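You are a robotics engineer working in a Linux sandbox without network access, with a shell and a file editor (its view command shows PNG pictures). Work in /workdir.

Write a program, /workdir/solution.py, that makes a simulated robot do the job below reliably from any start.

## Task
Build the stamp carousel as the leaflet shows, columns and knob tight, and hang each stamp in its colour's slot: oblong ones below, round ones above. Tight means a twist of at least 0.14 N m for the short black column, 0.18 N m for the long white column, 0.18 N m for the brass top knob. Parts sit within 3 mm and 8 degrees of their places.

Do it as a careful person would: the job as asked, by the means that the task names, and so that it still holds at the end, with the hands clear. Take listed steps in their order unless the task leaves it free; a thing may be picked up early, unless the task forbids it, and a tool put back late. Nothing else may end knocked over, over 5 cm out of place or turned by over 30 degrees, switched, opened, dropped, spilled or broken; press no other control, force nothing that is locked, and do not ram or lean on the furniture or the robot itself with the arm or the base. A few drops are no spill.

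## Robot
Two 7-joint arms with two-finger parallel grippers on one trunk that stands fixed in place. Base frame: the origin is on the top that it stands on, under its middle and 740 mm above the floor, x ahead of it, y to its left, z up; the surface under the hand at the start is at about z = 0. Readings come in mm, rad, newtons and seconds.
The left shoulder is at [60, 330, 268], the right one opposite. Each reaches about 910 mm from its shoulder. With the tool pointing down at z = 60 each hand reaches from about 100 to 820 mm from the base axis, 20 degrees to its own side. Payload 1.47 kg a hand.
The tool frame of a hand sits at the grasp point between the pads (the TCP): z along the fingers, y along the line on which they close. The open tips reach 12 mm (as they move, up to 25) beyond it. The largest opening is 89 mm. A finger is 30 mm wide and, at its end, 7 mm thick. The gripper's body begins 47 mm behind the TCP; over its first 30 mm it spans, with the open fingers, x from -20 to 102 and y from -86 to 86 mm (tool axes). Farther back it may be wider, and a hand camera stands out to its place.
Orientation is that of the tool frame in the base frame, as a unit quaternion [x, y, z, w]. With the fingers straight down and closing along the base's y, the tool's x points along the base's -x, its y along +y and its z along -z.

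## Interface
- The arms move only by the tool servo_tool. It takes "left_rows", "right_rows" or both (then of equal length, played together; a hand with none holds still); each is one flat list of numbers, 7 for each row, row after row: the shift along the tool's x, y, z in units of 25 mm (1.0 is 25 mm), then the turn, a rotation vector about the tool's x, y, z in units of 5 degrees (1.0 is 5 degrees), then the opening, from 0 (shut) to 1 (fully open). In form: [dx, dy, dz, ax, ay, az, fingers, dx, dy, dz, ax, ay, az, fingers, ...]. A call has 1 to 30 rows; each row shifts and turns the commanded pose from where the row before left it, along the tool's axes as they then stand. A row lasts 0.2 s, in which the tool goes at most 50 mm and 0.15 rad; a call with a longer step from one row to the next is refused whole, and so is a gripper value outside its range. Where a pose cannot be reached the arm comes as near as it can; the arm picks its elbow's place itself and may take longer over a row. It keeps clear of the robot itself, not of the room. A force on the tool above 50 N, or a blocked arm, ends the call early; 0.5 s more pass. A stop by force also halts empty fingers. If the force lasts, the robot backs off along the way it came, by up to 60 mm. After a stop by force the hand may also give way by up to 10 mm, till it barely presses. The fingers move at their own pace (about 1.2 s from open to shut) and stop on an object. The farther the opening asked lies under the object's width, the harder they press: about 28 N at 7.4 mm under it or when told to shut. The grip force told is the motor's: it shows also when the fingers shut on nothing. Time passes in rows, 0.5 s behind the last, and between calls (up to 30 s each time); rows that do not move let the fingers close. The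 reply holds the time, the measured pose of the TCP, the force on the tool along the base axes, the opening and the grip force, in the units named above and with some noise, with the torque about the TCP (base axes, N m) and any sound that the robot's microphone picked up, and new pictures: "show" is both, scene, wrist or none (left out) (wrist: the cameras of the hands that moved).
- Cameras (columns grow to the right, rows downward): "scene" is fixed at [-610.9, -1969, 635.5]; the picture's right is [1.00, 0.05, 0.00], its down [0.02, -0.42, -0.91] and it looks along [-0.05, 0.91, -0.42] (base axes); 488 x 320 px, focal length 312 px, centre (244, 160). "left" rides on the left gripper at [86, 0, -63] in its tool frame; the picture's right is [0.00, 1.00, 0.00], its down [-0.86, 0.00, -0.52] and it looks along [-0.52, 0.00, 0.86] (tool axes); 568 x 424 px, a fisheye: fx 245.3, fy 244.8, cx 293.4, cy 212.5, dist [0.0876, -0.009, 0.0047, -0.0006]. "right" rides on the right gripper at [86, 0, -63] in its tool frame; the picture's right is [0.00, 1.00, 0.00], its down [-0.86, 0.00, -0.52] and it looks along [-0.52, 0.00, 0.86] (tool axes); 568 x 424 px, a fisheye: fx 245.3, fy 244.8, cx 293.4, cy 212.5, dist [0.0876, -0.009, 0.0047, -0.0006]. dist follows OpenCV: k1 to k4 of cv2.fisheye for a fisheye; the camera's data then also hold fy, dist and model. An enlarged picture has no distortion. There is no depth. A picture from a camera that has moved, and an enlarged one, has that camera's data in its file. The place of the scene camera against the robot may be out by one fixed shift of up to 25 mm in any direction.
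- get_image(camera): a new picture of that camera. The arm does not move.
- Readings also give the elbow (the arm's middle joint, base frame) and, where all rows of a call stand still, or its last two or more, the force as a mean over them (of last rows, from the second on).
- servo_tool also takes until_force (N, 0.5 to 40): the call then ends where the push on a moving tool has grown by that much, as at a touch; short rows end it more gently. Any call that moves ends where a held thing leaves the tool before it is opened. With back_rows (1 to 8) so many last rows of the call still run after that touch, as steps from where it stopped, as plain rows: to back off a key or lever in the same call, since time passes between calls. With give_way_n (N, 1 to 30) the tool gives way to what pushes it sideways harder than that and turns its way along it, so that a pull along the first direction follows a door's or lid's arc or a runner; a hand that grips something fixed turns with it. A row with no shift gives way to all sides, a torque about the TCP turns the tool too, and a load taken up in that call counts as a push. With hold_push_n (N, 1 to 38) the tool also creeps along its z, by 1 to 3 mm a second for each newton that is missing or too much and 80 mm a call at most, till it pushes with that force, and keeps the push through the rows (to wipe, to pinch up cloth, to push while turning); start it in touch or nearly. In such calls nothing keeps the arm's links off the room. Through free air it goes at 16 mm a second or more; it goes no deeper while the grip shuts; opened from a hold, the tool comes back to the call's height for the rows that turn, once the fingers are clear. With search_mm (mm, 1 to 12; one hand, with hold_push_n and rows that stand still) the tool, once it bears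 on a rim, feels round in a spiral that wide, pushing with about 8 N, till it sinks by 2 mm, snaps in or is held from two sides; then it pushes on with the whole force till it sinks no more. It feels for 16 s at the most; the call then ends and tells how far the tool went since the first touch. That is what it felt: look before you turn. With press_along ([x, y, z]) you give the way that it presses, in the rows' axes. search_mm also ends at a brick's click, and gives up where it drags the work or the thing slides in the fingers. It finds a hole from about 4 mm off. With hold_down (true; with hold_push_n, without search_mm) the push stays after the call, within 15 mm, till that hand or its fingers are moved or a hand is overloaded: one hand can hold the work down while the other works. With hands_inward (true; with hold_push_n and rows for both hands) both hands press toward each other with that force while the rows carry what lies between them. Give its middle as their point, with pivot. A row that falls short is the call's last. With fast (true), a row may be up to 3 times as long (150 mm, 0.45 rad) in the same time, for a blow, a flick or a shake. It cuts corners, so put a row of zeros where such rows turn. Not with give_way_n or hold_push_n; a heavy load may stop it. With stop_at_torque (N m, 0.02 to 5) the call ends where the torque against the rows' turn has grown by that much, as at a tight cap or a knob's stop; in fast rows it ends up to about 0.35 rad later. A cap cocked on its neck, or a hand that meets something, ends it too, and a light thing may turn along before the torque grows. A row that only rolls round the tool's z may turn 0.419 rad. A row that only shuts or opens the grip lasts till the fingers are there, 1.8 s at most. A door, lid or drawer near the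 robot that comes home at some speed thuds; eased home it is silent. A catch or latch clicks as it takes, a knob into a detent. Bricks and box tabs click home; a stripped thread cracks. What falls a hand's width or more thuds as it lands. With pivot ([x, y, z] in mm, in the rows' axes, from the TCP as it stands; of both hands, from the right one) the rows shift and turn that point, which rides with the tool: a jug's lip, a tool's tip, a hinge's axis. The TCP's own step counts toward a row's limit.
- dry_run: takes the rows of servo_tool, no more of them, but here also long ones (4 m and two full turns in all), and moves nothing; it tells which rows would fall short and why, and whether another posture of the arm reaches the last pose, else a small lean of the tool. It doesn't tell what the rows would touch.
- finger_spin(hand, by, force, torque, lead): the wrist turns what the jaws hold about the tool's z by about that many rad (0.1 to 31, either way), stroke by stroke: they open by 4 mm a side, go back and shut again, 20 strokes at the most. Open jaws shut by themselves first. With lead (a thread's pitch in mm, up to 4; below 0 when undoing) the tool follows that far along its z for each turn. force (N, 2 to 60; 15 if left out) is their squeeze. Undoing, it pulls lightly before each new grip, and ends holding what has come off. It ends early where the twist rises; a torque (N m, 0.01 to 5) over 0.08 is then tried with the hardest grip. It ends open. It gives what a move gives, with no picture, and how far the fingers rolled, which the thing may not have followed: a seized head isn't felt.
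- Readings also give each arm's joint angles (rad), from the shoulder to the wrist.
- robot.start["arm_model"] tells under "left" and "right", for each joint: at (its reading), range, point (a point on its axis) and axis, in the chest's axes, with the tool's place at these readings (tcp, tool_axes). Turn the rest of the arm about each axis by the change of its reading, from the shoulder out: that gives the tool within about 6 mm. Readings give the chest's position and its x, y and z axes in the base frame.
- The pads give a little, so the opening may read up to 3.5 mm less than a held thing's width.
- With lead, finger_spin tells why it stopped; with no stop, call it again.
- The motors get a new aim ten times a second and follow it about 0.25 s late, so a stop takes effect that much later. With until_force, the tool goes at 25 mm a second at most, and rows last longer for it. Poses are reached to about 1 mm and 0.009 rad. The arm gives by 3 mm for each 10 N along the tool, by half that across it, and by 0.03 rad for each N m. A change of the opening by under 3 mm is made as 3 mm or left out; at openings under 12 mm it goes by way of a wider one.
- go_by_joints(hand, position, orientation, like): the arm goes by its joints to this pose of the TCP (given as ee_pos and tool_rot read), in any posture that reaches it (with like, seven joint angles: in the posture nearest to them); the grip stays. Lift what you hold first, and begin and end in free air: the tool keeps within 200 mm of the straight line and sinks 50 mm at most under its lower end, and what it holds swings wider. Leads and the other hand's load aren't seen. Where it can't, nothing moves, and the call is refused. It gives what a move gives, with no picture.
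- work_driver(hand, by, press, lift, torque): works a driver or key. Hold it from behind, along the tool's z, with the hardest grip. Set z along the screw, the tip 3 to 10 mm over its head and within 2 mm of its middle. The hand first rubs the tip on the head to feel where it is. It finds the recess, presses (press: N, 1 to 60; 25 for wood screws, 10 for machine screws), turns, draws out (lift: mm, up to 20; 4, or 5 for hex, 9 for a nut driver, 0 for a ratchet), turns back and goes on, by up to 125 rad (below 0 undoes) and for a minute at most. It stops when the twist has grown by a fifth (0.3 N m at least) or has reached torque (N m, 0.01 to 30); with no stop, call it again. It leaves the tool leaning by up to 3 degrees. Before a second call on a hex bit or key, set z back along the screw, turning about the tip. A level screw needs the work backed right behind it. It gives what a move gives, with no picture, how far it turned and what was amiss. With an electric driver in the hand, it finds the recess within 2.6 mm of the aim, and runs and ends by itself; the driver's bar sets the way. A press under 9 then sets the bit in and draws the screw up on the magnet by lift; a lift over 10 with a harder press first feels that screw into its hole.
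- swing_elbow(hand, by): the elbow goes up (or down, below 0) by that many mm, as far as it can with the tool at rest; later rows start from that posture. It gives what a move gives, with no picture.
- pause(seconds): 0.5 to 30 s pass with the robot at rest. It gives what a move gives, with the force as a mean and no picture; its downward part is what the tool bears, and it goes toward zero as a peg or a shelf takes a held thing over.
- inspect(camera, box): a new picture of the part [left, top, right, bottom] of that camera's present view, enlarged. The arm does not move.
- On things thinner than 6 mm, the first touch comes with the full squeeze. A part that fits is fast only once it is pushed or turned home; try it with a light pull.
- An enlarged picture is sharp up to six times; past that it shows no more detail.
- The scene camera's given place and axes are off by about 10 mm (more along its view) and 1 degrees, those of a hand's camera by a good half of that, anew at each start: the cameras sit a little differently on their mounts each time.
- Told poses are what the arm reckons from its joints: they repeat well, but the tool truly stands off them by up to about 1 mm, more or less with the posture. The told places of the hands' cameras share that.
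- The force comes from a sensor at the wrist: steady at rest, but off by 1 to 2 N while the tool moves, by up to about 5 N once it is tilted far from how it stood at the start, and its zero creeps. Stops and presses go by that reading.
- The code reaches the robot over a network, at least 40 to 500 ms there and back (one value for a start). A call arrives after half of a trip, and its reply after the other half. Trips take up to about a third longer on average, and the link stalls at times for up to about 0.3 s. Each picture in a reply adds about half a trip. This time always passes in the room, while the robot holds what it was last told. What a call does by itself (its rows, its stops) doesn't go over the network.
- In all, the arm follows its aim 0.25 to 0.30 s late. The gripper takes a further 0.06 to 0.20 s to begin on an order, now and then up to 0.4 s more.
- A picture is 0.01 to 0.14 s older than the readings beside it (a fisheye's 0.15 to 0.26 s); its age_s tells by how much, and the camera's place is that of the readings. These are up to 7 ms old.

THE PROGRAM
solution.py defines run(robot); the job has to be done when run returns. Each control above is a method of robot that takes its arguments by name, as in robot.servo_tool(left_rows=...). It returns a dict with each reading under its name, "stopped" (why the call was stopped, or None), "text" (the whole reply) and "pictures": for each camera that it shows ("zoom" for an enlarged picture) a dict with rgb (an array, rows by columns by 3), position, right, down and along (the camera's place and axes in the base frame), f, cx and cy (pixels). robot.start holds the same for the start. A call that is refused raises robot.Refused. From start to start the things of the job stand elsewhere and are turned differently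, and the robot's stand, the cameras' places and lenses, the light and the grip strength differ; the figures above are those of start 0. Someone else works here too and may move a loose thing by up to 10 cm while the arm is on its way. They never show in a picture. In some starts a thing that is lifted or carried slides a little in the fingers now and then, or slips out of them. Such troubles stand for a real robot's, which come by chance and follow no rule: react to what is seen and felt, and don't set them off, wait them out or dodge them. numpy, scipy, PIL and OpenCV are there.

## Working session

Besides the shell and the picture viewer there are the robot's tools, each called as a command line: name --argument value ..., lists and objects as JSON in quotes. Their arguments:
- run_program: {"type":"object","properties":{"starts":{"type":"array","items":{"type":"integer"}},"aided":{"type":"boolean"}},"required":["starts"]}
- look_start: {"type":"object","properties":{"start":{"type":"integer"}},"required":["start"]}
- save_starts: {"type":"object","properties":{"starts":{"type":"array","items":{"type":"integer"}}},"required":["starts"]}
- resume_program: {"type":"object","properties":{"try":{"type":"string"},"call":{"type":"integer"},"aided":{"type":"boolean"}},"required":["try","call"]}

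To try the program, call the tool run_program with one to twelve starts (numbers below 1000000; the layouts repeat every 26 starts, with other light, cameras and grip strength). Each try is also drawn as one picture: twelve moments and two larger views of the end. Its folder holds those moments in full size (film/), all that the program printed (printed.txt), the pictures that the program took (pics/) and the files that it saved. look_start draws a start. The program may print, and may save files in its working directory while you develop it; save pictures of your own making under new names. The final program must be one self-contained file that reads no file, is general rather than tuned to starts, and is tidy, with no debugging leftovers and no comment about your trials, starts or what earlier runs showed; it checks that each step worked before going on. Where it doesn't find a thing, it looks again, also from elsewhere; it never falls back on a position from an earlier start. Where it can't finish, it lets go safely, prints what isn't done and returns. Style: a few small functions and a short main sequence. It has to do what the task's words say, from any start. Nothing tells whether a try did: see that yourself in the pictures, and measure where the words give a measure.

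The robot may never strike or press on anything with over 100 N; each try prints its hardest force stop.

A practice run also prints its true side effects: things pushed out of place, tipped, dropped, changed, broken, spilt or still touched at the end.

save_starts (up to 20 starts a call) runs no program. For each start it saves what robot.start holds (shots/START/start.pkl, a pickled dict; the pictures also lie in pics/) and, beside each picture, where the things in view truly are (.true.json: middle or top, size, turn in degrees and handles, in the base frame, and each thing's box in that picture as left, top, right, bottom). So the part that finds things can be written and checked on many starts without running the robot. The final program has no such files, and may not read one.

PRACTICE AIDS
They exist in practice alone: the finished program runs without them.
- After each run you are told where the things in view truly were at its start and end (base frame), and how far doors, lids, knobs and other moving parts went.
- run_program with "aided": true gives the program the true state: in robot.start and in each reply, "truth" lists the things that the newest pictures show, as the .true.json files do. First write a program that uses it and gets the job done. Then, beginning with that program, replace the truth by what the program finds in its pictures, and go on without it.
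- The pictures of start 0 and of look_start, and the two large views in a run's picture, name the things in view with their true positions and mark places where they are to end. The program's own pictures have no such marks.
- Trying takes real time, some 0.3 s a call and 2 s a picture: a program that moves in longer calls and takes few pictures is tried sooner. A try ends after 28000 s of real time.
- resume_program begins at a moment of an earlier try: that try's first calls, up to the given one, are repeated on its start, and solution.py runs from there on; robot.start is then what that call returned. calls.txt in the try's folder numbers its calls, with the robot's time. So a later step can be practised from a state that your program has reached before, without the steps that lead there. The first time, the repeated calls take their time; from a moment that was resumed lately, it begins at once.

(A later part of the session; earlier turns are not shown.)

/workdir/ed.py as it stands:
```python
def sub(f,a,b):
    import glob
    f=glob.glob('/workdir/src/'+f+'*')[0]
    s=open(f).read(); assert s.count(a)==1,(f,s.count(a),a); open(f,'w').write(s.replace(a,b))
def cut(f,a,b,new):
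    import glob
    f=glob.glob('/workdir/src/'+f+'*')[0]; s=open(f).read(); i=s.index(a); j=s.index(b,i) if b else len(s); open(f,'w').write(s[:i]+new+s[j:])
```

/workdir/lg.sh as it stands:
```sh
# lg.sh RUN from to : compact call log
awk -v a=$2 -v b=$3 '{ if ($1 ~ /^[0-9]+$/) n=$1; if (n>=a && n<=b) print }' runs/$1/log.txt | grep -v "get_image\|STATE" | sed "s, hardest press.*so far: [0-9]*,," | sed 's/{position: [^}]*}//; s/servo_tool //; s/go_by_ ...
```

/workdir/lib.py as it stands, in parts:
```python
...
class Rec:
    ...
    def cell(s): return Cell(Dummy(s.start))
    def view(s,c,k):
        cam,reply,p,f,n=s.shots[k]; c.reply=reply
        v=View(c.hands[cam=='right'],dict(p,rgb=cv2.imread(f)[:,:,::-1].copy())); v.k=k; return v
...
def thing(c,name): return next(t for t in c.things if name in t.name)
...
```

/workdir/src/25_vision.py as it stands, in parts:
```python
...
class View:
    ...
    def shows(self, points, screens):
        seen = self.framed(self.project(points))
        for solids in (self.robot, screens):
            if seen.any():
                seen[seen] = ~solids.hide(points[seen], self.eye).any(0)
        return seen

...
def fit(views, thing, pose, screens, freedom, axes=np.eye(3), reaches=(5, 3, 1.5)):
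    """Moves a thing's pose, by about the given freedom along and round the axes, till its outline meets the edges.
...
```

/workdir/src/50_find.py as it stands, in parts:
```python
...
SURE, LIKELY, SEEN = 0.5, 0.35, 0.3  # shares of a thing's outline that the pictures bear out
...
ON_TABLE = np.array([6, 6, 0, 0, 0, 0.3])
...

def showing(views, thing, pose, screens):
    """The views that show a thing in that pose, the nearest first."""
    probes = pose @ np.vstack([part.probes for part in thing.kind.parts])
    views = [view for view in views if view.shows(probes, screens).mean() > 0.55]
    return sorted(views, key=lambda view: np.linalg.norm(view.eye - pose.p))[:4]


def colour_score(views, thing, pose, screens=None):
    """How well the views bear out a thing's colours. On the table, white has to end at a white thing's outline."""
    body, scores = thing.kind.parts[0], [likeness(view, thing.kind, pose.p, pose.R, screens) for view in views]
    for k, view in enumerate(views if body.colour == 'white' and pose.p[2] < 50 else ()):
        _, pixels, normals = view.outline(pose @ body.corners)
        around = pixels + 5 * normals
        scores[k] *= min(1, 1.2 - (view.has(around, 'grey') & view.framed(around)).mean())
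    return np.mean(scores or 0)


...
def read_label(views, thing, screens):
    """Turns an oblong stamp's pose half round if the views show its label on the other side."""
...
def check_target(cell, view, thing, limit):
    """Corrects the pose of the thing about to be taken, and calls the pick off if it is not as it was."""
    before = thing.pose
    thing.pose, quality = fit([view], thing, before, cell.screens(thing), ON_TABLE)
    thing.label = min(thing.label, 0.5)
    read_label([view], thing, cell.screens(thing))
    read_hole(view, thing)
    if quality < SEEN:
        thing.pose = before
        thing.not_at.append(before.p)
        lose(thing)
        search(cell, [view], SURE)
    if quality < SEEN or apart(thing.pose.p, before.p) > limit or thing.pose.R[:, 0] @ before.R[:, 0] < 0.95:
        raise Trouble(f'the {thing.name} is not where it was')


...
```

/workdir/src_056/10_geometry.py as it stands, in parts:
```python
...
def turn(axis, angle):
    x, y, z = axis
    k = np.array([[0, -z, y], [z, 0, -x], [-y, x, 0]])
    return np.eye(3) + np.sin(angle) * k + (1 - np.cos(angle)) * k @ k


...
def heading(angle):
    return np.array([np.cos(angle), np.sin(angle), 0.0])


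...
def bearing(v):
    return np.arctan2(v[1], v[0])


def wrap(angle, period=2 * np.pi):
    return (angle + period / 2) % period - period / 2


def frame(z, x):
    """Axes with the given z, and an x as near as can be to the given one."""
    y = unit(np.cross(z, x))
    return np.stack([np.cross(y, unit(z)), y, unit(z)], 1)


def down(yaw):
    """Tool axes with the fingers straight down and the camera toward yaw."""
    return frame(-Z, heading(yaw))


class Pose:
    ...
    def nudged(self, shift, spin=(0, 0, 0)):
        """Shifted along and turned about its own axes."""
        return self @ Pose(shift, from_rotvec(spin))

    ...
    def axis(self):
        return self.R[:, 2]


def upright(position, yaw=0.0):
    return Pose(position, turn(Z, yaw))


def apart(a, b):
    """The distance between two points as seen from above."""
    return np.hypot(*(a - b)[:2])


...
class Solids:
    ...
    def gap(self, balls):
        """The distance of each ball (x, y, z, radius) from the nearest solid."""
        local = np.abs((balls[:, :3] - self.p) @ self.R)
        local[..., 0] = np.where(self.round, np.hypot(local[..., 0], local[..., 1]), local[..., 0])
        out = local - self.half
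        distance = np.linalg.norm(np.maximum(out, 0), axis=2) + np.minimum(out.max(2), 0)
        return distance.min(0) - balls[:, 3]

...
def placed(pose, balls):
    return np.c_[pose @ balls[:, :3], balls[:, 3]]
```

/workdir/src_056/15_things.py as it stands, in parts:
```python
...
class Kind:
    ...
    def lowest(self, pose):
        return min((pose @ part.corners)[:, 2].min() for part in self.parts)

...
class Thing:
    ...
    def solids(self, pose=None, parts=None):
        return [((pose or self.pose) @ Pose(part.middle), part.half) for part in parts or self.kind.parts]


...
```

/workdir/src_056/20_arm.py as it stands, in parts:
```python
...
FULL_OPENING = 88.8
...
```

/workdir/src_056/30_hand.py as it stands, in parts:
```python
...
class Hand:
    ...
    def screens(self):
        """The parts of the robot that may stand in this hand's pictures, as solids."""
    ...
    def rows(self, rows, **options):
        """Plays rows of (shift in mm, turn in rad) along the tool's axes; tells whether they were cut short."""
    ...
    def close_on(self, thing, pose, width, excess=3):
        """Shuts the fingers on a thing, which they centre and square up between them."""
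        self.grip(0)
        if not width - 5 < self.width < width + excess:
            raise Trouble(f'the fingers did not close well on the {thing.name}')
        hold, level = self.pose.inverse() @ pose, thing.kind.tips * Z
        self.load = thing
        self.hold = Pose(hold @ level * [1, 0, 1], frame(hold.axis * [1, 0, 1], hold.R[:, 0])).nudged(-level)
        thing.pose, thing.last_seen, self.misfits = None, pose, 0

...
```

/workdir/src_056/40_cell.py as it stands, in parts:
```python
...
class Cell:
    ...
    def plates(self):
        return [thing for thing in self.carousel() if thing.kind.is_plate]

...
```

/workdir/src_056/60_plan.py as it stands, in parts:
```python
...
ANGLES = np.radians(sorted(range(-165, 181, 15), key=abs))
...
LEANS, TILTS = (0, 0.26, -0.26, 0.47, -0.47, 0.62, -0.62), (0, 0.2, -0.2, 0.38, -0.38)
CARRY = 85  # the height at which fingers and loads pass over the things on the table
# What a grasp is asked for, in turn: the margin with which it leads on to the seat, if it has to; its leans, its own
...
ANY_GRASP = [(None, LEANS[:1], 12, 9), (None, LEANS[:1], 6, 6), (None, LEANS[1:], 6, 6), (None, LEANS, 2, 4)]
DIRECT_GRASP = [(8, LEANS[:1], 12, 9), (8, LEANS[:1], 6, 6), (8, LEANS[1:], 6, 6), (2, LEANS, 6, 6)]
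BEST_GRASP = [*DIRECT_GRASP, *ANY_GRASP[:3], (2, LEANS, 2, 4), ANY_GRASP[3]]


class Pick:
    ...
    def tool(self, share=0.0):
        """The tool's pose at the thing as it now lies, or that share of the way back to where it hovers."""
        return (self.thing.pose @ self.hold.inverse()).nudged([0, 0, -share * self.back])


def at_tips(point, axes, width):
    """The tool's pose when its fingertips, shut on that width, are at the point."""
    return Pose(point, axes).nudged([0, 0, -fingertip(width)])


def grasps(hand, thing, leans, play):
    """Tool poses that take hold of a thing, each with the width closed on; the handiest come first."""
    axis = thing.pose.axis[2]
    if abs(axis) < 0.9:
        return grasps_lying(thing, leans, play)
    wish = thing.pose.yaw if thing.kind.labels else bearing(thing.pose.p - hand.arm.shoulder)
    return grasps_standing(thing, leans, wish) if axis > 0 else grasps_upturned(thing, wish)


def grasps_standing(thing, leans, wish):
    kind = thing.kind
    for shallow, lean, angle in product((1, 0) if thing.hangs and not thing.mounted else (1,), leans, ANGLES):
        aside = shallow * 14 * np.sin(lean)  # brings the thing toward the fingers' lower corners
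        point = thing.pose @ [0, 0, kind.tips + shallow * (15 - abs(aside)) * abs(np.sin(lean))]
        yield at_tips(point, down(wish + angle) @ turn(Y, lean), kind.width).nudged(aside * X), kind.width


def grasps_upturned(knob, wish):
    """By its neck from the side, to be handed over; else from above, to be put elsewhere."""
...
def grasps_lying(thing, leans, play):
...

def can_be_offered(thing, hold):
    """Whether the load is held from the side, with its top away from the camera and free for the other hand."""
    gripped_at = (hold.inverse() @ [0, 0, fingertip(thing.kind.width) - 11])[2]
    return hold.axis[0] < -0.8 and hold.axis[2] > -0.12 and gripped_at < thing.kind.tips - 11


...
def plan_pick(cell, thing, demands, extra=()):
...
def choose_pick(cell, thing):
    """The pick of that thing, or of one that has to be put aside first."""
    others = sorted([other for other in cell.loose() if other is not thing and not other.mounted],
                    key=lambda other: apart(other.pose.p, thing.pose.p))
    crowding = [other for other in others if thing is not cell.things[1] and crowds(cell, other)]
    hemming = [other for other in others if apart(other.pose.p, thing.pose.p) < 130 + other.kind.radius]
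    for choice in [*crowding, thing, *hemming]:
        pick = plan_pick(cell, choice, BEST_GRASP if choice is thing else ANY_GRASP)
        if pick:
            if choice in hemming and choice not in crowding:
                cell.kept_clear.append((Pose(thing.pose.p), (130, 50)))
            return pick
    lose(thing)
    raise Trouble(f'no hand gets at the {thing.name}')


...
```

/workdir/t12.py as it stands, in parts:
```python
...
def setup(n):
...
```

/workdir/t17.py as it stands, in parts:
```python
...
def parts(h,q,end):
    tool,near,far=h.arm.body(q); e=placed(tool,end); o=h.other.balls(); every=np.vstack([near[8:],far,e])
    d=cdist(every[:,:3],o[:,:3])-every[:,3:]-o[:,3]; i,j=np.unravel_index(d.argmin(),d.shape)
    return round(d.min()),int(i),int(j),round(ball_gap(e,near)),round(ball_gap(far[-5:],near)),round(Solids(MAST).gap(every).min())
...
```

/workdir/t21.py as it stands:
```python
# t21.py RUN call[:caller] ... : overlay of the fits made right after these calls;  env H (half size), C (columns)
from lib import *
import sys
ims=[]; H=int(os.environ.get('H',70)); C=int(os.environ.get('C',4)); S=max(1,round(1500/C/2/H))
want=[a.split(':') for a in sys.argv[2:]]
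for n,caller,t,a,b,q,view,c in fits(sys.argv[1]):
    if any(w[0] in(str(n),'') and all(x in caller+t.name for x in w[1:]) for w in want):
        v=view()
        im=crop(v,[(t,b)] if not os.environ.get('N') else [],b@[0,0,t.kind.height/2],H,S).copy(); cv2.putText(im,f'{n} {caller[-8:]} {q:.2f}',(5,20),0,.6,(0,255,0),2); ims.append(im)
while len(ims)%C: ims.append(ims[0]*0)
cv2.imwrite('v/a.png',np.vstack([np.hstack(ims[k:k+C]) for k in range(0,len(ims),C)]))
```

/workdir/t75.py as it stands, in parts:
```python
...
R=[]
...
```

resume_program --try "054_start279" --call 229 --aided true

```text
start 279: the program ran to its end; ended at 4045 s after 1911 calls; force stops 0; side effects: none; picture: runs/057_start279/film.png
truly, at the start (base frame, mm): large slotted disc middle [320.0, 341.0, 8.0], turned -88.0 degrees; red oblong stamp middle [400.0, -101.0, 33.0], turned -117.0 degrees; orange oblong stamp middle [449.0, -215.0, 33.0], turned -160.0 degrees; yellow oblong stamp middle [259.0, -413.0, 33.0], turned -95.0 degrees; green oblong stamp middle [170.0, 2.0, 33.0], turned 25.0 degrees; teal oblong stamp middle [229.0, -203.0, 33.0], turned -117.0 degrees; blue oblong stamp middle [438.0, 148.0, 33.0], turned 174.0 degrees; purple oblong stamp middle [302.0, -136.0, 33.0], turned -70.0 degrees; black oblong stamp middle [348.0, -62.0, 33.0], turned 87.0 degrees; small slotted disc middle [590.0, 414.0, 8.0], turned -8.0 degrees; red round stamp middle [520.0, -265.0, 33.0], turned 124.0 degrees; white round stamp middle [405.0, -446.0, 33.0], turned 8.0 degrees; green round stamp middle [195.0, -263.0, 33.0], turned 150.0 degrees; yellow round stamp middle [210.0, -84.0, 33.0], turned -140.0 degrees; blue round stamp middle [267.0, -261.0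, 33.0], turned 68.0 degrees; black round stamp middle [156.0, -146.0, 33.0], turned 90.0 degrees
truly, at the end (base frame, mm): large slotted disc middle [317.0, 62.0, 94.0], turned -90.0 degrees; red oblong stamp middle [316.0, -12.0, 79.0], turned -1.0 degrees; orange oblong stamp middle [370.0, 9.0, 79.0], turned 44.0 degrees; yellow oblong stamp middle [391.0, 62.0, 79.0], turned 88.0 degrees; green oblong stamp middle [369.0, 115.0, 79.0], turned 136.0 degrees; teal oblong stamp middle [318.0, 136.0, 79.0], turned 174.0 degrees; blue oblong stamp middle [265.0, 116.0, 79.0], turned -137.0 degrees; purple oblong stamp middle [242.0, 63.0, 79.0], turned -91.0 degrees; black oblong stamp middle [264.0, 10.0, 79.0], turned -46.0 degrees; small slotted disc middle [318.0, 62.0, 184.0], turned -94.0 degrees; red round stamp middle [315.0, -32.0, 33.0], turned 27.0 degrees; white round stamp middle [359.0, 34.0, 169.0], turned 11.0 degrees; green round stamp middle [362.0, 84.0, 169.0], turned -1.0 degrees; yellow round stamp middle [324.0, 156.0, 33.0], turned -98.0 degrees; blue round stamp middle [277.0, 89.0, 169.0], turned -62.0 degrees; black round stamp middle [243.0, 27.0, 123.0], turned 13.0 degrees
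truly, parts that move: first tall cupboard door turns from 0 (shut) to 90 (open) degrees: 0 at the start, 0 to 0 on the way, 0 at the end

TRUTH yellow round stamp r=92 z=33 tilt 2 found
[1201] Trying again: no hand gets at the yellow round stamp.
TRUTH yellow round stamp r=92 z=33 tilt 2 found
[1214] Trying again: no hand gets at the yellow round stamp.
TRUTH yellow round stamp r=92 z=33 tilt 2 found
[1227] Trying again: no hand gets at the yellow round stamp.
TRUTH yellow round stamp r=92 z=33 tilt 2 found
[1240] Trying again: no hand gets at the yellow round stamp.
TRUTH yellow round stamp r=92 z=33 tilt 2 found
[1253] Trying again: no hand gets at the yellow round stamp.
TRUTH yellow round stamp r=92 z=33 tilt 2 found
[1266] Trying again: no hand gets at the yellow round stamp.
TRUTH yellow round stamp r=92 z=33 tilt 2 found
[1279] Trying again: no hand gets at the yellow round stamp.
TRUTH yellow round stamp r=92 z=33 tilt 2 found
[1292] Trying again: no hand gets at the yellow round stamp.
TRUTH yellow round stamp r=92 z=33 tilt 2 found
[1305] Trying again: no hand gets at the yellow round stamp.
TRUTH yellow round stamp r=92 z=33 tilt 2 found
[1318] Trying again: no hand gets at the yellow round stamp.
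TRUTH yellow round stamp r=92 z=33 tilt 2 found
[1331] Trying again: no hand gets at the yellow round stamp.
TRUTH yellow round stamp r=92 z=33 tilt 2 found
[1344] Trying again: no hand gets at the yellow round stamp.
GAVE UP yellow round stamp
[1361] Trying again: the blue round stamp slipped out of the fingers.
TRUTH blue round stamp r=108 z=12 tilt 93 found
[1430] Trying again: the black round stamp slipped out of the fingers.
TRUTH black round stamp r=82 z=123 tilt 0 found
[1452] Trying again: the black round stamp is not where it was.
TRUTH black round stamp r=82 z=123 tilt 0 found
[1474] Trying again: the black round stamp is not where it was.
TRUTH black round stamp r=82 z=123 tilt 0 NOT
[1669] Trying again: the orange oblong stamp does not seem to sit right.
TRUTH orange oblong stamp r=75 z=79 tilt 0 found
[1712] Trying again: the orange oblong stamp does not seem to sit right.
TRUTH orange oblong stamp r=75 z=79 tilt 0 found
[1746] Trying again: the fingers touched something on their way to the orange oblong stamp.
[1753] Trying again: the fingers touched something on their way to the orange oblong stamp.
[1760] Trying again: the fingers touched something on their way to the orange oblong stamp.
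[1810] Trying again: the green oblong stamp does not seem to sit right.
TRUTH green oblong stamp r=73 z=79 tilt 0 found
[1911] The carousel is built and all stamps hang in their slots.
```

```bash
cd /workdir; cat runs/057_start279/printed.txt | sed 's/^\[[0-9]*\] //; s/Trying again: //' | awk '{c[$0]++; if(c[$0]<=2) print}' | cut -c1-120; grep -n "DROP" runs/057_start279/log.txt | cut -c1-90
```

```text
the red oblong stamp slipped out of the fingers.
TRUTH red oblong stamp r=93 z=78 tilt 7 found
the orange oblong stamp slipped out of the fingers.
TRUTH orange oblong stamp r=108 z=33 tilt 0 found
the yellow oblong stamp slipped out of the fingers.
TRUTH yellow oblong stamp r=160 z=11 tilt 89 found
the green oblong stamp slipped out of the fingers.
TRUTH green oblong stamp r=109 z=33 tilt 0 found
the teal oblong stamp slipped out of the fingers.
TRUTH teal oblong stamp r=107 z=33 tilt 0 found
the blue oblong stamp slipped out of the fingers.
TRUTH blue oblong stamp r=129 z=17 tilt 103 found
the purple oblong stamp slipped out of the fingers.
TRUTH purple oblong stamp r=102 z=33 tilt 0 found
the black oblong stamp slipped out of the fingers.
TRUTH black oblong stamp r=132 z=11 tilt 89 found
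no hand gets at the black oblong stamp.
TRUTH black oblong stamp r=132 z=11 tilt 89 found
no hand gets at the black oblong stamp.
the red round stamp slipped out of the fingers.
TRUTH red round stamp r=95 z=33 tilt 1 found
no hand gets at the red round stamp.
TRUTH red round stamp r=95 z=33 tilt 1 found
no hand gets at the red round stamp.
GAVE UP red round stamp
the white round stamp slipped out of the fingers.
TRUTH white round stamp r=108 z=33 tilt 0 found
the green round stamp slipped out of the fingers.
TRUTH green round stamp r=100 z=33 tilt 0 found
the yellow round stamp slipped out of the fingers.
TRUTH yellow round stamp r=92 z=33 tilt 2 found
no hand gets at the yellow round stamp.
TRUTH yellow round stamp r=92 z=33 tilt 2 found
no hand gets at the yellow round stamp.
GAVE UP yellow round stamp
the blue round stamp slipped out of the fingers.
TRUTH blue round stamp r=108 z=12 tilt 93 found
the black round stamp slipped out of the fingers.
TRUTH black round stamp r=82 z=123 tilt 0 found
the black round stamp is not where it was.
TRUTH black round stamp r=82 z=123 tilt 0 found
the black round stamp is not where it was.
TRUTH black round stamp r=82 z=123 tilt 0 NOT
the orange oblong stamp does not seem to sit right.
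TRUTH orange oblong stamp r=75 z=79 tilt 0 found
the orange oblong stamp does not seem to sit right.
TRUTH orange oblong stamp r=75 z=79 tilt 0 found
the fingers touched something on their way to the orange oblong stamp.
the fingers touched something on their way to the orange oblong stamp.
the green oblong stamp does not seem to sit right.
TRUTH green oblong stamp r=73 z=79 tilt 0 found
The carousel is built and all stamps hang in their slots.
18:# DROP red oblong stamp [  0.  -19.4  14. ]
112:# DROP orange oblong stamp [ 25.1 -25.1  45. ]
201:# DROP yellow oblong stamp [26.8  0.  14. ]
348:# DROP green oblong stamp [25.1 25.1 45. ]
426:# DROP teal oblong stamp [-0.1 35.5 45. ]
502:# DROP blue oblong stamp [-24.8  24.7  14. ]
678:# DROP purple oblong stamp [-30.2  -0.1  14. ]
762:# DROP black oblong stamp [-15.9 -16.   14. ]
1173:# DROP red round stamp [ -3.2 -39.4  43.6]
1407:# DROP white round stamp [ 32.5 -22.5  33. ]
1475:# DROP green round stamp [35.7 16.9 45. ]
1570:# DROP yellow round stamp [ 3.2 39.4 45. ]
1808:# DROP blue round stamp [-32.5  22.5  45. ]
1892:# DROP black round stamp [-29.8 -14.1  14. ]
```

```bash
cd /workdir; sh lg.sh 057_start279 1430 1480 | grep "^#" | cut -c1-170 | head -24; echo; grep -n "== take black oblong\|search black oblong\|no hand gets at the black" runs/057_start279/log.txt | cut -c1-170 | awk 'NR<5||NR>17'; python3 t21.py 057_start279 1452 1474
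```

```text
# !! Trying again:the black round stamp slipped out of the fingers.
# == back_off 
# == locate black round stamp
# fit find_on_carousel black round stamp q0.19 d[ 0.   1.3 -0.4] w[0. 0. 0.] at[244.7  26.5 135.6]
# fit settle black round stamp q0.81 d[ 1.9 -1.   0. ] w[0. 0. 0.] at[242.8  29.   89. ]
# fit settle black round stamp q0.82 d[ 1.9 -1.1  0.5] w[0.3 0.2 0. ] at[242.7  29.1  89.5]
# fit settle black round stamp q0.32 d[1.2 0.5 0. ] w[0. 0. 0.] at[257.   25.1  89. ]
# fit settle black round stamp q0.33 d[ 4.1 -0.4 -5.3] w[1.5 1.8 0. ] at[258.2  25.6  83.7]
# fit settle black round stamp q0.27 d[0.4 3.  0. ] w[0. 0. 0.] at[246.   17.8  89. ]
# fit settle black round stamp q0.35 d[ 1.3  5.2 -6.6] w[-1.8 -4.3  0. ] at[250.9  18.3  82.6]
# fit settle black round stamp q0.09 d[2.7 1.9 0. ] w[-0. -0. -2.] at[219.   -7.9 102.5]
# fit settle black round stamp q0.09 d[ 2.1 -0.9  2.1] w[ 1.4 -2.4  0. ] at[219.5 -10.6 106.7]
# fit settle black round stamp q0.26 d[-0.6 -2.8  0. ] w[-0.  -0.  -4.7] at[235.9  20.9 102.5]
# fit settle black round stamp q0.27 d[-6.7  0.7 -2. ] w[-3.6 -7.9  0. ] at[237.2  21.6 103. ]
# fit settle black round stamp q0.29 d[-0.2  3.5  0. ] w[0.  0.  5.4] at[233.5  27.9 102.5]
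# fit settle black round stamp q0.24 d[ 0.3 -3.5 -2.2] w[ 5. -5.  0.] at[231.9  28.3 107.5]
# fit settle black round stamp q0.21 d[3.3 3.1 0. ] w[0. 0. 0.] at[318.5  41.1 179. ]
# fit settle black round stamp q0.20 d[ 2.4  4.6 -4.5] w[-3.8 -2.3  0. ] at[319.6  39.  174.7]
# fit settle black round stamp q0.19 d[ 1. -0.  0.] w[0. 0. 0.] at[283.8  70.7 179. ]
# fit settle black round stamp q0.21 d[0.7 0.2 1.1] w[ 0.1 -3.1  0. ] at[286.3  70.9 180.1]
# fit settle black round stamp q0.20 d[0.1 0.  0. ] w[0. 0. 0.] at[298.2  74.5 179. ]
# fit settle black round stamp q0.20 d[-1.   1.3 -3.2] w[-2.2 -2.8  0. ] at[299.6  73.8 175.9]
# fit settle black round stamp q0.33 d[-0.6  1.8  0. ] w[-0.  -0.  -1.7] at[303.9  46.1 192.5]
# fit settle black round stamp q0.31 d[-1.8 -2.4  0.3] w[-0.6 -1.2 -0. ] at[304.5  45.8 191.7]

744:# == take black oblong stamp right at [ 467.2 -137.1    0. ] open 40 hold axis [-0.0, 0.0, -1.0] d -0
810:# search black oblong stamp [249.  -24.1   7.6] ax[-1.  0.  0.] yaw 97 lab 3.3 0.68* 0.67 0.63 0.46 0.38 0.36 0.35 0.35 0.34 0.33 0.33 0.33 0.32 0.31 0.23 0.23 0.22 0
833:# !! Trying again: no hand gets at the black oblong stamp.
877:# search black oblong stamp [249.1 -24.2   7.8] ax[-1.  0.  0.] yaw 132 lab 5.4 0.68* 0.67 0.62 0.59 0.57 0.48 0.31 0.31 0.30 0.30 0.29 0.29 0.29 0.29 0.29 0.28 0.27 
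```

```bash
cd /workdir; sh lg.sh 057_start279 1430 1480 | grep "^#" | grep -v "fit settle" | cut -c1-190 | head -16; sed -n '833,1100p' runs/057_start279/log.txt | grep "^# ==\|!!" | cut -c1-130 | uniq -c | tail -12
```

```text
# !! Trying again:the black round stamp slipped out of the fingers.
# == back_off 
# == locate black round stamp
# fit find_on_carousel black round stamp q0.19 d[ 0.   1.3 -0.4] w[0. 0. 0.] at[244.7  26.5 135.6]
# search black round stamp [243.1  28.9  89.5] ax[-0.  0.  1.] yaw -112 lab 0.0 0.71* 0.69 0.68 0.67 0.54 0.48 0.21 0.18 0.17 0.17 0.17 0.14 0.13 0.13 0.12 0.11 0.10 0.09
# == take black round stamp left at [243.1  28.9  89.5] open 34 hold axis [0.26, -0.01, -0.97] d 144
# fit check_target black round stamp q0.64 d[ 0.1 -0.2  0. ] w[0. 0. 0.] at[243.2  28.7  89.5]
# fit check_target black round stamp q0.00 d[0. 0. 0.] w[0. 0. 0.] at[243.2  28.7  89.5]
# search black round stamp LOST 
# !! Trying again:the black round stamp is not where it was.
# == back_off 
# == locate black round stamp
# fit find_on_carousel black round stamp q0.18 d[ 0.5 -0.1 -0.4] w[0. 0. 0.] at[242.7  28.6 135.6]
# search black round stamp [242.7  28.9  89. ] ax[0. 0. 1.] yaw 0 lab 0.0 0.77* 0.77 0.72 0.71 0.57 0.52 0.23 0.19 0.17 0.17 0.16 0.10 0.09 0.08 0.07 0.07 0.06 0.05 0.04 
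# == take black round stamp left at [242.7  28.9  89. ] open 34 hold axis [0.26, 0.0, -0.97] d 16
# fit check_target black round stamp q0.61 d[-0.1  0.   0. ] w[0. 0. 0.] at[242.6  28.9  89. ]
      1 # == take black oblong stamp right at [248.8 -24.2   7.6] open 49 hold axis [0.96, 0.0, -0.28] d 0
      1 # == set_down black oblong stamp right
      1 # == take black oblong stamp right at [460.7 -93.9  10. ] open 59 hold axis [-1.0, 0.0, -0.02] d -180
      1 # == hand_over black oblong stamp right
      1 # == set_down black oblong stamp left
      1 # == find_label black oblong stamp
      1 # == take black oblong stamp right at [467.2 -62.1   0. ] open 40 hold axis [-0.0, -0.0, -1.0] d 0
      1 # == seat black oblong stamp right
      1 # == check_seat black oblong stamp
      1 # == take small disc left at [589.2 416.3   0. ] open 49 hold axis [0.0, 0.0, -1.0] d 17
      1 # == seat small disc left
      1 # == check_seat small disc
```

View /workdir/v/a.png

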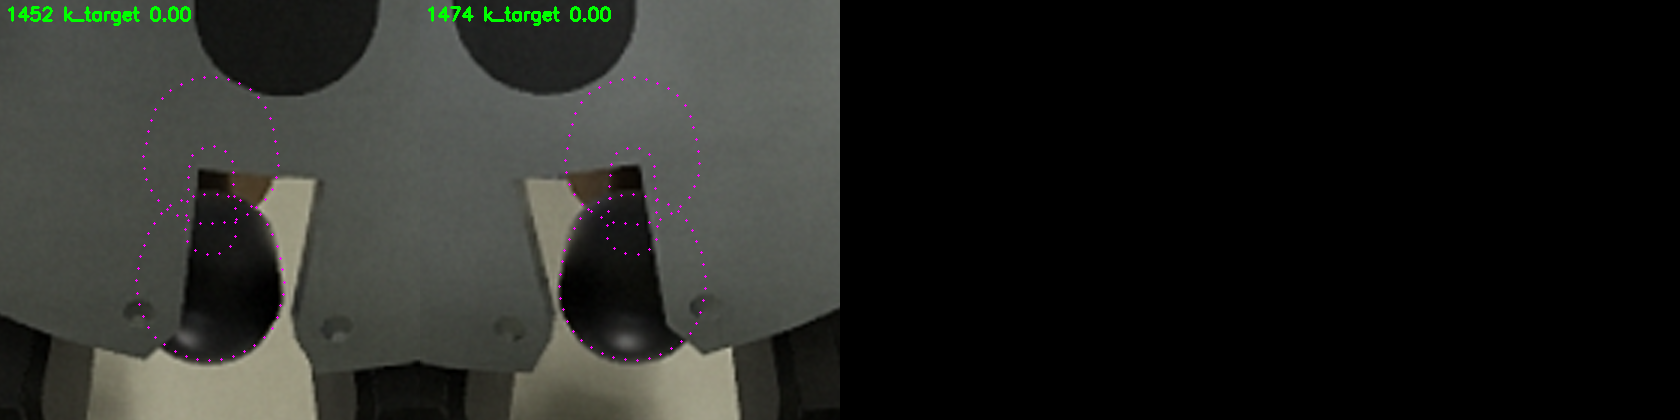

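```bash
cd /workdir; cat > /tmp/e6.py <<'EOF'
from ed import sub,cut
cut('50','def showing(','def colour_score(','''def in_sight(view, thing, pose, screens):
    """The share of a thing in that pose that a view shows."""
    return view.shows(pose @ np.vstack([part.probes for part in thing.kind.parts]), screens).mean()


def showing(views, thing, pose, screens):
    """The views that show a thing in that pose, the nearest first."""
    views = [view for view in views if in_sight(view, thing, pose, screens) > 0.55]
    return sorted(views, key=lambda view: np.linalg.norm(view.eye - pose.p))[:4]


''')
sub('50','''    before = thing.pose
    thing.pose, quality = fit([view], thing, before, cell.screens(thing), ON_TABLE)
    thing.label = min(thing.label, 0.5)
    read_label([view], thing, cell.screens(thing))
''','''    before, screens = thing.pose, cell.screens(thing)
    if in_sight(view, thing, before, screens) < 0.25:
        return
    thing.pose, quality = fit([view], thing, before, screens, ON_TABLE)
    thing.label = min(thing.label, 0.5)
    read_label([view], thing, screens)
''')
sub('60','''    axis = thing.pose.axis[2]
    if abs(axis) < 0.9:
        return grasps_lying(thing, leans, play)
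    wish = thing.pose.yaw if thing.kind.labels else bearing(thing.pose.p - hand.arm.shoulder)
    return grasps_standing(thing, leans, wish) if axis > 0 else grasps_upturned(thing, wish)
''','''    axis = thing.pose.axis[2]
    wish = thing.pose.yaw if thing.kind.labels else bearing(thing.pose.p - hand.arm.shoulder)
    if leans is STEEP_LEANS:
        return grasps_at_bay(thing, play)
    if abs(axis) < 0.9:
        return grasps_lying(thing, leans, play)
    return grasps_standing(thing, leans, wish) if axis > 0 else grasps_upturned(thing, wish)
''')
sub('60','''def can_be_offered(''','''def grasps_at_bay(thing, play):
    """For a thing close under the carousel, which is only to be put elsewhere: by its foot, by its head or end to end."""
    kind, pose = thing.kind, thing.pose
    floor, whole = max(kind.lowest(pose), 0) + 2, np.vstack([part.corners for part in kind.parts])
    across = bearing(pose.R[:, 0] if abs(pose.axis[2]) > 0.9 else pose.axis)
    for lean, angle, corners in product(STEEP_LEANS, ANGLES, (kind.parts[0].corners, kind.main.corners, whole)):
        axes, points = down(across + angle) @ turn(Y, lean), pose @ corners
        middle, width = (points.min(0) + points.max(0)) / 2, np.ptp(points @ axes[:, 1])
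        square = abs(wrap(angle, np.pi / 2)) < 0.1 or pose.axis[2] > 0.9 and not kind.labels
        if square and (corners is whole) == (abs(pose.axis @ axes[:, 1]) > 0.7) and width + 2 * play < FULL_OPENING:
            tip = middle + 6 * axes[:, 2]
            rise = max(0, floor + 15 * abs(np.sin(lean)) - tip[2]) / abs(np.sin(lean))
            if rise < 11:
                yield at_tips(tip + rise * np.sign(axes[2, 0]) * axes[:, 0], axes, width), width


def can_be_offered(''')
sub('60','''CARRY = 85''','''STEEP_LEANS = 0.35, -0.35, 0.6, -0.6, 0.8, -0.8, 1.0, -1.0
CARRY = 85''')
sub('60','''(2, LEANS, 2, 4), ANY_GRASP[3]]''','''(2, LEANS, 2, 4), ANY_GRASP[3]]
LAST_GRASP = [(None, STEEP_LEANS, 4, 6), (None, STEEP_LEANS, 1, 4)]''')
sub('30','''        self.hold = Pose(hold @ level * [1, 0, 1], frame(hold.axis * [1, 0, 1], hold.R[:, 0])).nudged(-level)
''','''        squared = Pose(hold @ level * [1, 0, 1], frame(hold.axis * [1, 0, 1], hold.R[:, 0])).nudged(-level)
        self.hold = squared if abs(hold.axis[1]) < 0.7 else hold
''')
EOF
PYTHONPATH=. python3 /tmp/e6.py; cat > t99.py <<'EOF'
# share of stamps near the finished carousel that can be picked
from t12 import *
rng=np.random.default_rng(int(sys.argv[1])); rows=[]
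for n in map(int,sys.argv[2:]):
    m,c=setup(n); t0=time.time()
    for k in range(16):
        for t in c.things[1:]: t.pose=t.place; t.seated=t.tight=True
        t=thing(c,'green round' if k%4 else 'green oblong'); t.seated=False; t.pose=None
        if t.keyed:
            for u in c.things[12:]: u.pose=None; u.seated=False
        rest=t.kind.rests[0 if k%8<3 else 1]
        while True:
            a=rng.uniform(0,7) if not t.keyed else np.radians(45)+rng.normal(0,.5)
            p=upright(c.middle+rng.uniform(80,115)*heading(a),rng.uniform(0,7))@(rest-(rest@[0,0,32])*[1,1,0])
            if c.solids().gap(placed(p,t.kind.balls)).min()>0.5: break
        t.pose=p; c.verdicts={}
        a=plan_pick(c,t,ANY_GRASP[1:]); b=a or plan_pick(c,t,LAST_GRASP); mid=p@[0,0,32]-c.middle
        if not a: print(n,t.name[6:11],'stand' if p.axis[2]>.9 else 'lie%4.0f'%np.degrees(wrap(bearing(p.axis)-bearing(mid))),'r%.0f b%.0f'%(np.hypot(*mid[:2]),np.degrees(bearing(mid))),'FAIL' if not b else f'w{b.width:.0f} open {b.opening} lean {np.arccos(-b.tool().axis[2]):.1f}',flush=True)
        rows.append((bool(a),bool(b)))
print(len(rows),np.mean(rows,0).round(2).tolist())
EOF
(timeout 560 python3 t99.py 1 3 6 > v/m1.txt & timeout 560 python3 t99.py 2 13 0 > v/m2.txt; wait); cat v/m1.txt v/m2.txt
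```

```text
3 round lie -79 r97 b112 w66 open 78 lean 0.4
3 oblon lie-110 r105 b-33 w63 open 75 lean 0.8
3 round lie  56 r101 b-48 w66 open 78 lean 1.0
3 round lie  99 r89 b-122 w66 open 78 lean 0.6
3 round lie  98 r98 b-156 w66 open 78 lean 0.4
3 oblon lie -98 r111 b3 FAIL
3 round lie 110 r102 b42 w66 open 78 lean 0.6
3 round lie -58 r99 b137 w22 open 34 lean 0.8
6 round lie  64 r101 b-55 w66 open 78 lean 0.6
6 oblon lie  75 r107 b43 w63 open 75 lean 0.4
6 round lie  91 r94 b27 w66 open 78 lean 0.4
6 round lie -42 r104 b-109 w22 open 34 lean 0.4
6 round lie -83 r114 b-162 w66 open 78 lean 0.4
6 oblon lie 116 r110 b127 w41 open 53 lean 0.6
6 round lie -98 r97 b149 w66 open 78 lean 0.4
6 round lie  66 r100 b89 w66 open 78 lean 0.8
6 round lie -76 r99 b26 w66 open 78 lean 0.4
32 [0.47, 0.97]
13 oblon lie -99 r111 b50 w63 open 75 lean 0.4
13 round lie  61 r112 b128 w66 open 78 lean 0.4
13 round lie  70 r111 b176 w66 open 78 lean 0.4
13 round lie  83 r114 b154 w66 open 78 lean 0.4
13 oblon lie  48 r114 b43 w22 open 34 lean 0.4
13 round lie 101 r99 b-84 w66 open 78 lean 0.6
13 round lie  94 r96 b34 w66 open 78 lean 0.6
0 round lie  80 r114 b163 w22 open 34 lean 0.8
0 round lie  63 r101 b-172 w22 open 34 lean 0.8
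0 oblon lie  20 r112 b89 w22 open 34 lean 0.4
0 round lie-116 r97 b114 w66 open 78 lean 0.8
0 round lie  70 r113 b-2 w22 open 34 lean 0.8
32 [0.62, 1.0]
```

```bash
cd /workdir; cat > /tmp/e7.py <<'EOF'
from ed import sub,cut
sub('50','''    if in_sight(view, thing, before, screens) < 0.25:
        return
    thing.pose, quality = fit([view], thing, before, screens, ON_TABLE)
    thing.label = min(thing.label, 0.5)
''','''    pose, quality = fit([view], thing, before, screens, ON_TABLE)
    if quality < SEEN and not showing([view], thing, before, screens):
        return
    thing.pose, thing.label = pose, min(thing.label, 0.5)
''')
cut('50','def in_sight(','def colour_score(','''def showing(views, thing, pose, screens):
    """The views that show a thing in that pose, the nearest first."""
    probes = pose @ np.vstack([part.probes for part in thing.kind.parts])
    views = [view for view in views if view.shows(probes, screens).mean() > 0.55]
    return sorted(views, key=lambda view: np.linalg.norm(view.eye - pose.p))[:4]


''')
sub('60','0.35, -0.35, 0.6, -0.6, 0.8, -0.8, 1.0, -1.0','0.35, -0.35, 0.6, -0.6, 0.8, 1.0  # leaning farther the other way, the camera would meet the table')
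sub('60','''        axes, points = down(across + angle) @ turn(Y, lean), pose @ corners
        middle, width = (points.min(0) + points.max(0)) / 2, np.ptp(points @ axes[:, 1])
''','''        axes = down(across + angle) @ turn(Y, lean)
        points = pose @ corners @ axes
        middle, width = axes @ (points.min(0) + points.max(0)) / 2, np.ptp(points[:, 1])
''')
sub('60','''    for choice in [*crowding, thing, *hemming]:
        pick = plan_pick(cell, choice, BEST_GRASP if choice is thing else ANY_GRASP)
''','''    at_bay = not thing.mounted and len(cell.plates()) > 1 and apart(thing.pose.p, cell.base.pose.p) < 170
    for choice in [*crowding, thing, *hemming]:
        pick = plan_pick(cell, choice, BEST_GRASP + LAST_GRASP * at_bay if choice is thing else ANY_GRASP)
''')
EOF
PYTHONPATH=. python3 /tmp/e7.py; sed -i 's/at_bay = not thing.mounted and len(cell.plates()) > 1 and apart(thing.pose.p, cell.base.pose.p) < 170/at_bay = bool(not thing.mounted and len(cell.plates()) > 1 and apart(thing.pose.p, cell.base.pose.p) < 170)/' src/60*; W=165 sh lg.sh 057_start279 1640 1830 | grep -v "fit settle\| go [LR] \|fit find_carousel\|fit <listcomp> [ls][am]" | awk '/fit check_stamp/{k=$4$5; q=substr($7,2)+0; if(k=="orangeoblong"||k=="greenoblong"||k=="tealoblong"){if(q>b[k]){b[k]=q;l[k]=$0}}; next} {for(k in l){print l[k]; delete l[k]; delete b[k]} print}' | head -90
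```

```text
# == set_right orange oblong stamp left hold axis [-0.45, 0.0, -0.89] d 0
1654 3693.2 L {n:1,o:32} p[444.3,-69.5,166.4] F[-0.2,-0.4,-0.2] w30.8
# fit check_target orange oblong stamp q0.76 d[ 0.1 -1.2  0. ] w[ 0.   0.  -0.3] at[368.9   8.2  46. ]
1658 3698.5 L {n:1,d:[0.6,1.0,-0.3],o:32} p[386.2,-1.7,149.2] F[0.0,-0.2,-1.9] w30.8
1659 3700.5 L {uf:3,n:2,d:[0.0,0.0,34.2],o:32} p[373.2,5.9,119.6] F[0.1,0.0,-1.9] w30.8
# fit check_target orange oblong stamp q0.64 d[ 0.2 -0.3  0. ] w[ 0.   0.  -0.2] at[369.    7.9  46. ]
1662 3702.6 L {n:1,d:[1.2,0.6,-0.6],o:32} p[374.4,4.4,119.3] F[0.0,0.0,-2.4] w30.8
1663 3704.0 L {n:1,o:0} p[374.7,4.1,119.8] F[1.1,-0.6,-0.8] w22.0
1664 3705.4 L {uf:4,n:2,d:[-2.2,-1.2,-1.4],o:0,w:[2.0,0.0,3.0]} p[374.5,5.4,121.0] F[0.7,-1.3,-3.2] w22.0 TOUCH2
1665 3706.3 L {n:1,d:[1.3,0.2,1.0],o:0} p[374.5,5.3,120.2] F[-0.6,0.3,0.4] w22.0
1666 3707.5 L {n:1,o:32} p[374.6,5.2,119.1] F[-0.1,-0.1,-2.3] w31.6
# == check_seat orange oblong stamp
1669 3710.5 L {n:2,d:[0.0,-0.0,-51.0],o:32} p[394.2,-7.9,165.1] F[-0.3,-0.1,-2.2] w31.6
# fit find_on_carousel orange oblong stamp q0.75 d[-1.   0.3 -1.1] w[0.  0.  0.5] at[368.    9.6  44.9]
# !! Trying again:the orange oblong stamp does not seem to sit right.
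# == back_off 
1670 3711.6 L {n:2,d:[0.0,0.0,-40.0],o:32} p[409.0,-17.6,200.3] F[-0.4,-0.5,-2.2] w31.6
# == find_carousel 
1671 3713.2 L {n:5,d:[-62.5,0.4,-126.1],o:32} p[410.0,-18.6,340.4] F[0.2,-0.3,-2.5] w31.6
1672 3714.0 R {n:1,o:31} p[248.5,-409.5,379.6] F[0.6,-0.7,1.5] w31.6
# == locate orange oblong stamp
# fit find_on_carousel orange oblong stamp q0.83 d[-0.3  0.3 -0.6] w[ 0.  0. -0.] at[368.   10.   45.4]
# == set_right orange oblong stamp left hold axis [-0.45, 0.0, -0.89] d 0
1697 3752.1 L {n:1,o:32} p[402.7,-26.9,190.8] F[-0.7,0.0,-0.5] w31.6
# fit check_target orange oblong stamp q0.84 d[ 0.4 -0.6  0. ] w[ 0.  0. -0.] at[368.4   9.4  45.4]
1702 3758.3 L {n:1,d:[0.6,0.3,-0.3],o:32} p[386.1,-1.8,148.9] F[0.4,-0.4,-2.5] w31.6
1703 3760.3 L {uf:3,n:2,d:[0.0,0.0,34.2],o:32} p[373.6,5.3,119.0] F[0.6,-0.5,-0.7] w31.6
# fit check_target orange oblong stamp q0.71 d[ 0.5 -0.3  0. ] w[0.  0.  0.4] at[368.9   9.1  45.4]
1706 3763.0 L {n:1,o:0} p[373.1,6.3,119.4] F[0.0,-0.1,1.1] w22.0
1707 3764.2 L {uf:4,n:2,d:[-2.4,0.0,-1.7],o:0,w:[2.0,-0.0,3.0]} p[372.6,5.9,119.5] F[0.5,-1.2,-2.1] w22.0 TOUCH2
1708 3765.0 L {n:1,d:[1.3,0.1,1.0],o:0} p[372.9,6.0,119.4] F[-0.3,0.0,0.6] w22.0
1709 3766.2 L {n:1,o:32} p[372.9,5.6,119.0] F[-1.1,-1.3,0.7] w31.6
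# == check_seat orange oblong stamp
1712 3768.5 L {n:2,d:[-0.0,0.0,-51.0],o:32} p[392.2,-6.7,163.5] F[0.1,-0.2,-2.5] w31.6
# fit find_on_carousel orange oblong stamp q0.78 d[-1.2 -0.6 -1.4] w[ 0.   0.  -0.6] at[367.6   9.3  44.6]
# !! Trying again:the orange oblong stamp does not seem to sit right.
# == back_off 
1713 3769.7 L {n:2,d:[0.0,-0.0,-40.0],o:32} p[407.3,-16.9,198.0] F[0.4,0.0,-2.5] w31.6
# == find_carousel 
1714 3771.3 L {n:5,d:[-64.4,0.3,-127.2],o:32} p[406.8,-17.2,340.9] F[-0.3,-0.2,-2.2] w31.6
1715 3772.1 R {n:1,o:31} p[248.5,-409.5,379.6] F[0.3,-0.4,1.6] w31.6
# == locate orange oblong stamp
# fit find_on_carousel orange oblong stamp q0.85 d[-0.  -0.3 -0.7] w[ 0.   0.  -0.2] at[367.4   9.1  45.3]
# == set_right orange oblong stamp left hold axis [-0.45, 0.0, -0.89] d 0
1740 3811.7 L {n:1,o:32} p[402.2,-26.3,191.0] F[0.1,-0.6,-0.5] w31.6
# fit check_target orange oblong stamp q0.80 d[0.3 0.2 0. ] w[ 0.   0.  -0.2] at[367.7   9.3  45.3]
1745 3818.0 L {n:1,d:[0.2,-0.3,-0.1],o:32} p[384.5,-2.9,148.7] F[0.2,-0.5,-2.1] w31.6
1746 3820.3 L {uf:3,n:2,d:[0.0,-0.0,34.2],o:32} p[372.5,5.4,119.0] F[0.2,0.2,-1.3] w31.6 TOUCH2
# !! Trying again:the fingers touched something on their way to the orange oblong stamp.
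# == back_off 
1747 3821.4 L {n:2,d:[0.0,-0.0,-40.0],o:32} p[387.0,-4.3,154.7] F[0.3,-0.3,-2.5] w31.6
# == set_right orange oblong stamp left hold axis [-0.45, 0.0, -0.89] d -0
1748 3822.2 L {n:1,o:32} p[387.0,-4.5,154.7] F[0.2,-0.3,-2.3] w31.6
# fit check_target orange oblong stamp q0.87 d[-0.3 -0.2  0. ] w[0. 0. 0.] at[367.4   9.1  45.3]
1752 3825.2 L {n:1,d:[-0.1,0.3,0.1],o:32} p[385.0,-3.3,148.4] F[0.2,-0.1,-2.2] w31.6
1753 3827.6 L {uf:3,n:2,d:[0.0,0.0,34.2],o:32} p[372.5,5.0,119.1] F[0.2,-0.5,-2.1] w31.6 TOUCH2
# !! Trying again:the fingers touched something on their way to the orange oblong stamp.
# == back_off 
1754 3828.6 L {n:2,d:[0.0,-0.0,-40.0],o:32} p[387.1,-5.0,154.7] F[0.2,-0.1,-2.1] w31.6
# == set_right orange oblong stamp left hold axis [-0.45, 0.0, -0.89] d -0
1755 3829.4 L {n:1,o:32} p[387.3,-5.2,154.9] F[0.2,-0.1,-2.0] w31.6
# fit check_target orange oblong stamp q0.84 d[0.1 0.1 0. ] w[ 0.   0.  -0.1] at[367.5   9.2  45.3]
1759 3832.4 L {n:1,d:[0.0,-0.1,-0.0],o:32} p[384.6,-3.2,148.6] F[-0.2,-0.3,-2.2] w31.6
1760 3834.8 L {uf:3,n:2,d:[0.0,-0.0,34.2],o:32} p[372.7,5.3,118.8] F[0.0,-0.1,-1.4] w31.6 TOUCH2
# !! Trying again:the fingers touched something on their way to the orange oblong stamp.
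# == back_off 
1761 3835.8 L {n:2,d:[0.0,-0.0,-40.0],o:32} p[387.3,-4.5,154.4] F[0.0,-0.8,-2.4] w31.6
# == set_right orange oblong stamp left hold axis [-0.45, 0.0, -0.89] d -0
1762 3836.7 L {n:1,o:32} p[387.2,-4.8,154.7] F[0.0,-0.8,-2.3] w31.6
# fit check_target orange oblong stamp q0.84 d[ 0. -0.  0.] w[0.  0.  0.1] at[367.5   9.2  45.3]
1766 3839.7 L {n:1,d:[0.0,-0.0,-0.0],o:32} p[384.4,-3.2,148.4] F[0.1,-0.1,-2.3] w31.6
1767 3841.7 L {uf:3,n:2,d:[0.0,-0.0,34.2],o:32} p[372.7,4.9,119.1] F[0.3,-0.8,-0.9] w31.6
# fit check_target orange oblong stamp q0.74 d[ 0.3 -0.3  0. ] w[0.  0.  0.2] at[367.8   8.9  45.3]
1770 3844.6 L {n:1,o:0} p[372.1,5.7,119.2] F[0.3,-0.6,0.9] w22.0
1771 3845.6 L {uf:4,n:2,d:[-1.6,-0.1,-2.1],o:0,w:[1.0,0.0,3.0]} p[372.0,5.8,120.4] F[0.8,-0.9,-2.7] w22.0
1772 3846.4 L {uf:4,n:1,d:[-0.2,-0.1,-0.1],o:0,w:[1.0,-0.0,2.0]} p[371.6,5.4,121.4] F[2.5,-2.0,-3.5] w22.0
1773 3847.2 L {uf:4,n:1,d:[-0.2,-0.1,-0.1],o:0,w:[1.0,-0.0,2.0]} p[372.1,5.7,121.6] F[1.8,-3.0,-2.5] w22.0
1774 3848.0 L {uf:4,n:1,d:[-0.3,-0.1,-0.1],o:0,w:[1.0,-0.0,2.0]} p[372.2,5.7,121.9] F[1.9,-2.3,-2.8] w22.0
1775 3849.3 L {uf:2.5,n:3,d:[-2.7,0.0,1.4],o:0} p[372.0,6.0,121.7] F[0.1,-0.9,-2.6] w22.0 TOUCH3
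1776 3850.2 L {n:1,d:[1.3,-0.0,1.0],o:0} p[373.0,5.7,119.4] F[0.0,0.0,-1.0] w22.0
1777 3851.5 L {n:1,o:32} p[373.0,5.7,119.4] F[-0.1,-0.4,-1.8] w31.6
# == check_seat orange oblong stamp
1780 3853.7 L {n:2,d:[0.0,-0.0,-51.0],o:32} p[388.2,-11.3,164.8] F[-0.1,-0.1,-2.2] w31.6
# fit find_on_carousel orange oblong stamp q0.79 d[-0.3 -0.6 -1.3] w[ 0.   0.  -0.2] at[368.6   9.9  44.7]
# == find_label green oblong stamp
# == set_right green oblong stamp left hold axis [-0.45, 0.0, -0.89] d -0
1795 3873.7 L {n:1,o:32} p[460.1,51.9,166.3] F[-0.3,-0.2,0.0] w31.6
# fit check_target green oblong stamp q0.83 d[0.7 1.1 0. ] w[ 0.   0.  -0.5] at[370.4 116.2  46. ]
1800 3879.3 L {n:1,d:[1.1,-0.4,-0.6],o:32} p[388.2,127.4,149.2] F[-0.3,0.8,-1.0] w31.6
1801 3881.3 L {uf:3,n:2,d:[0.0,-0.0,34.2],o:32} p[375.5,118.9,118.9] F[-0.4,0.6,-0.3] w31.6
```

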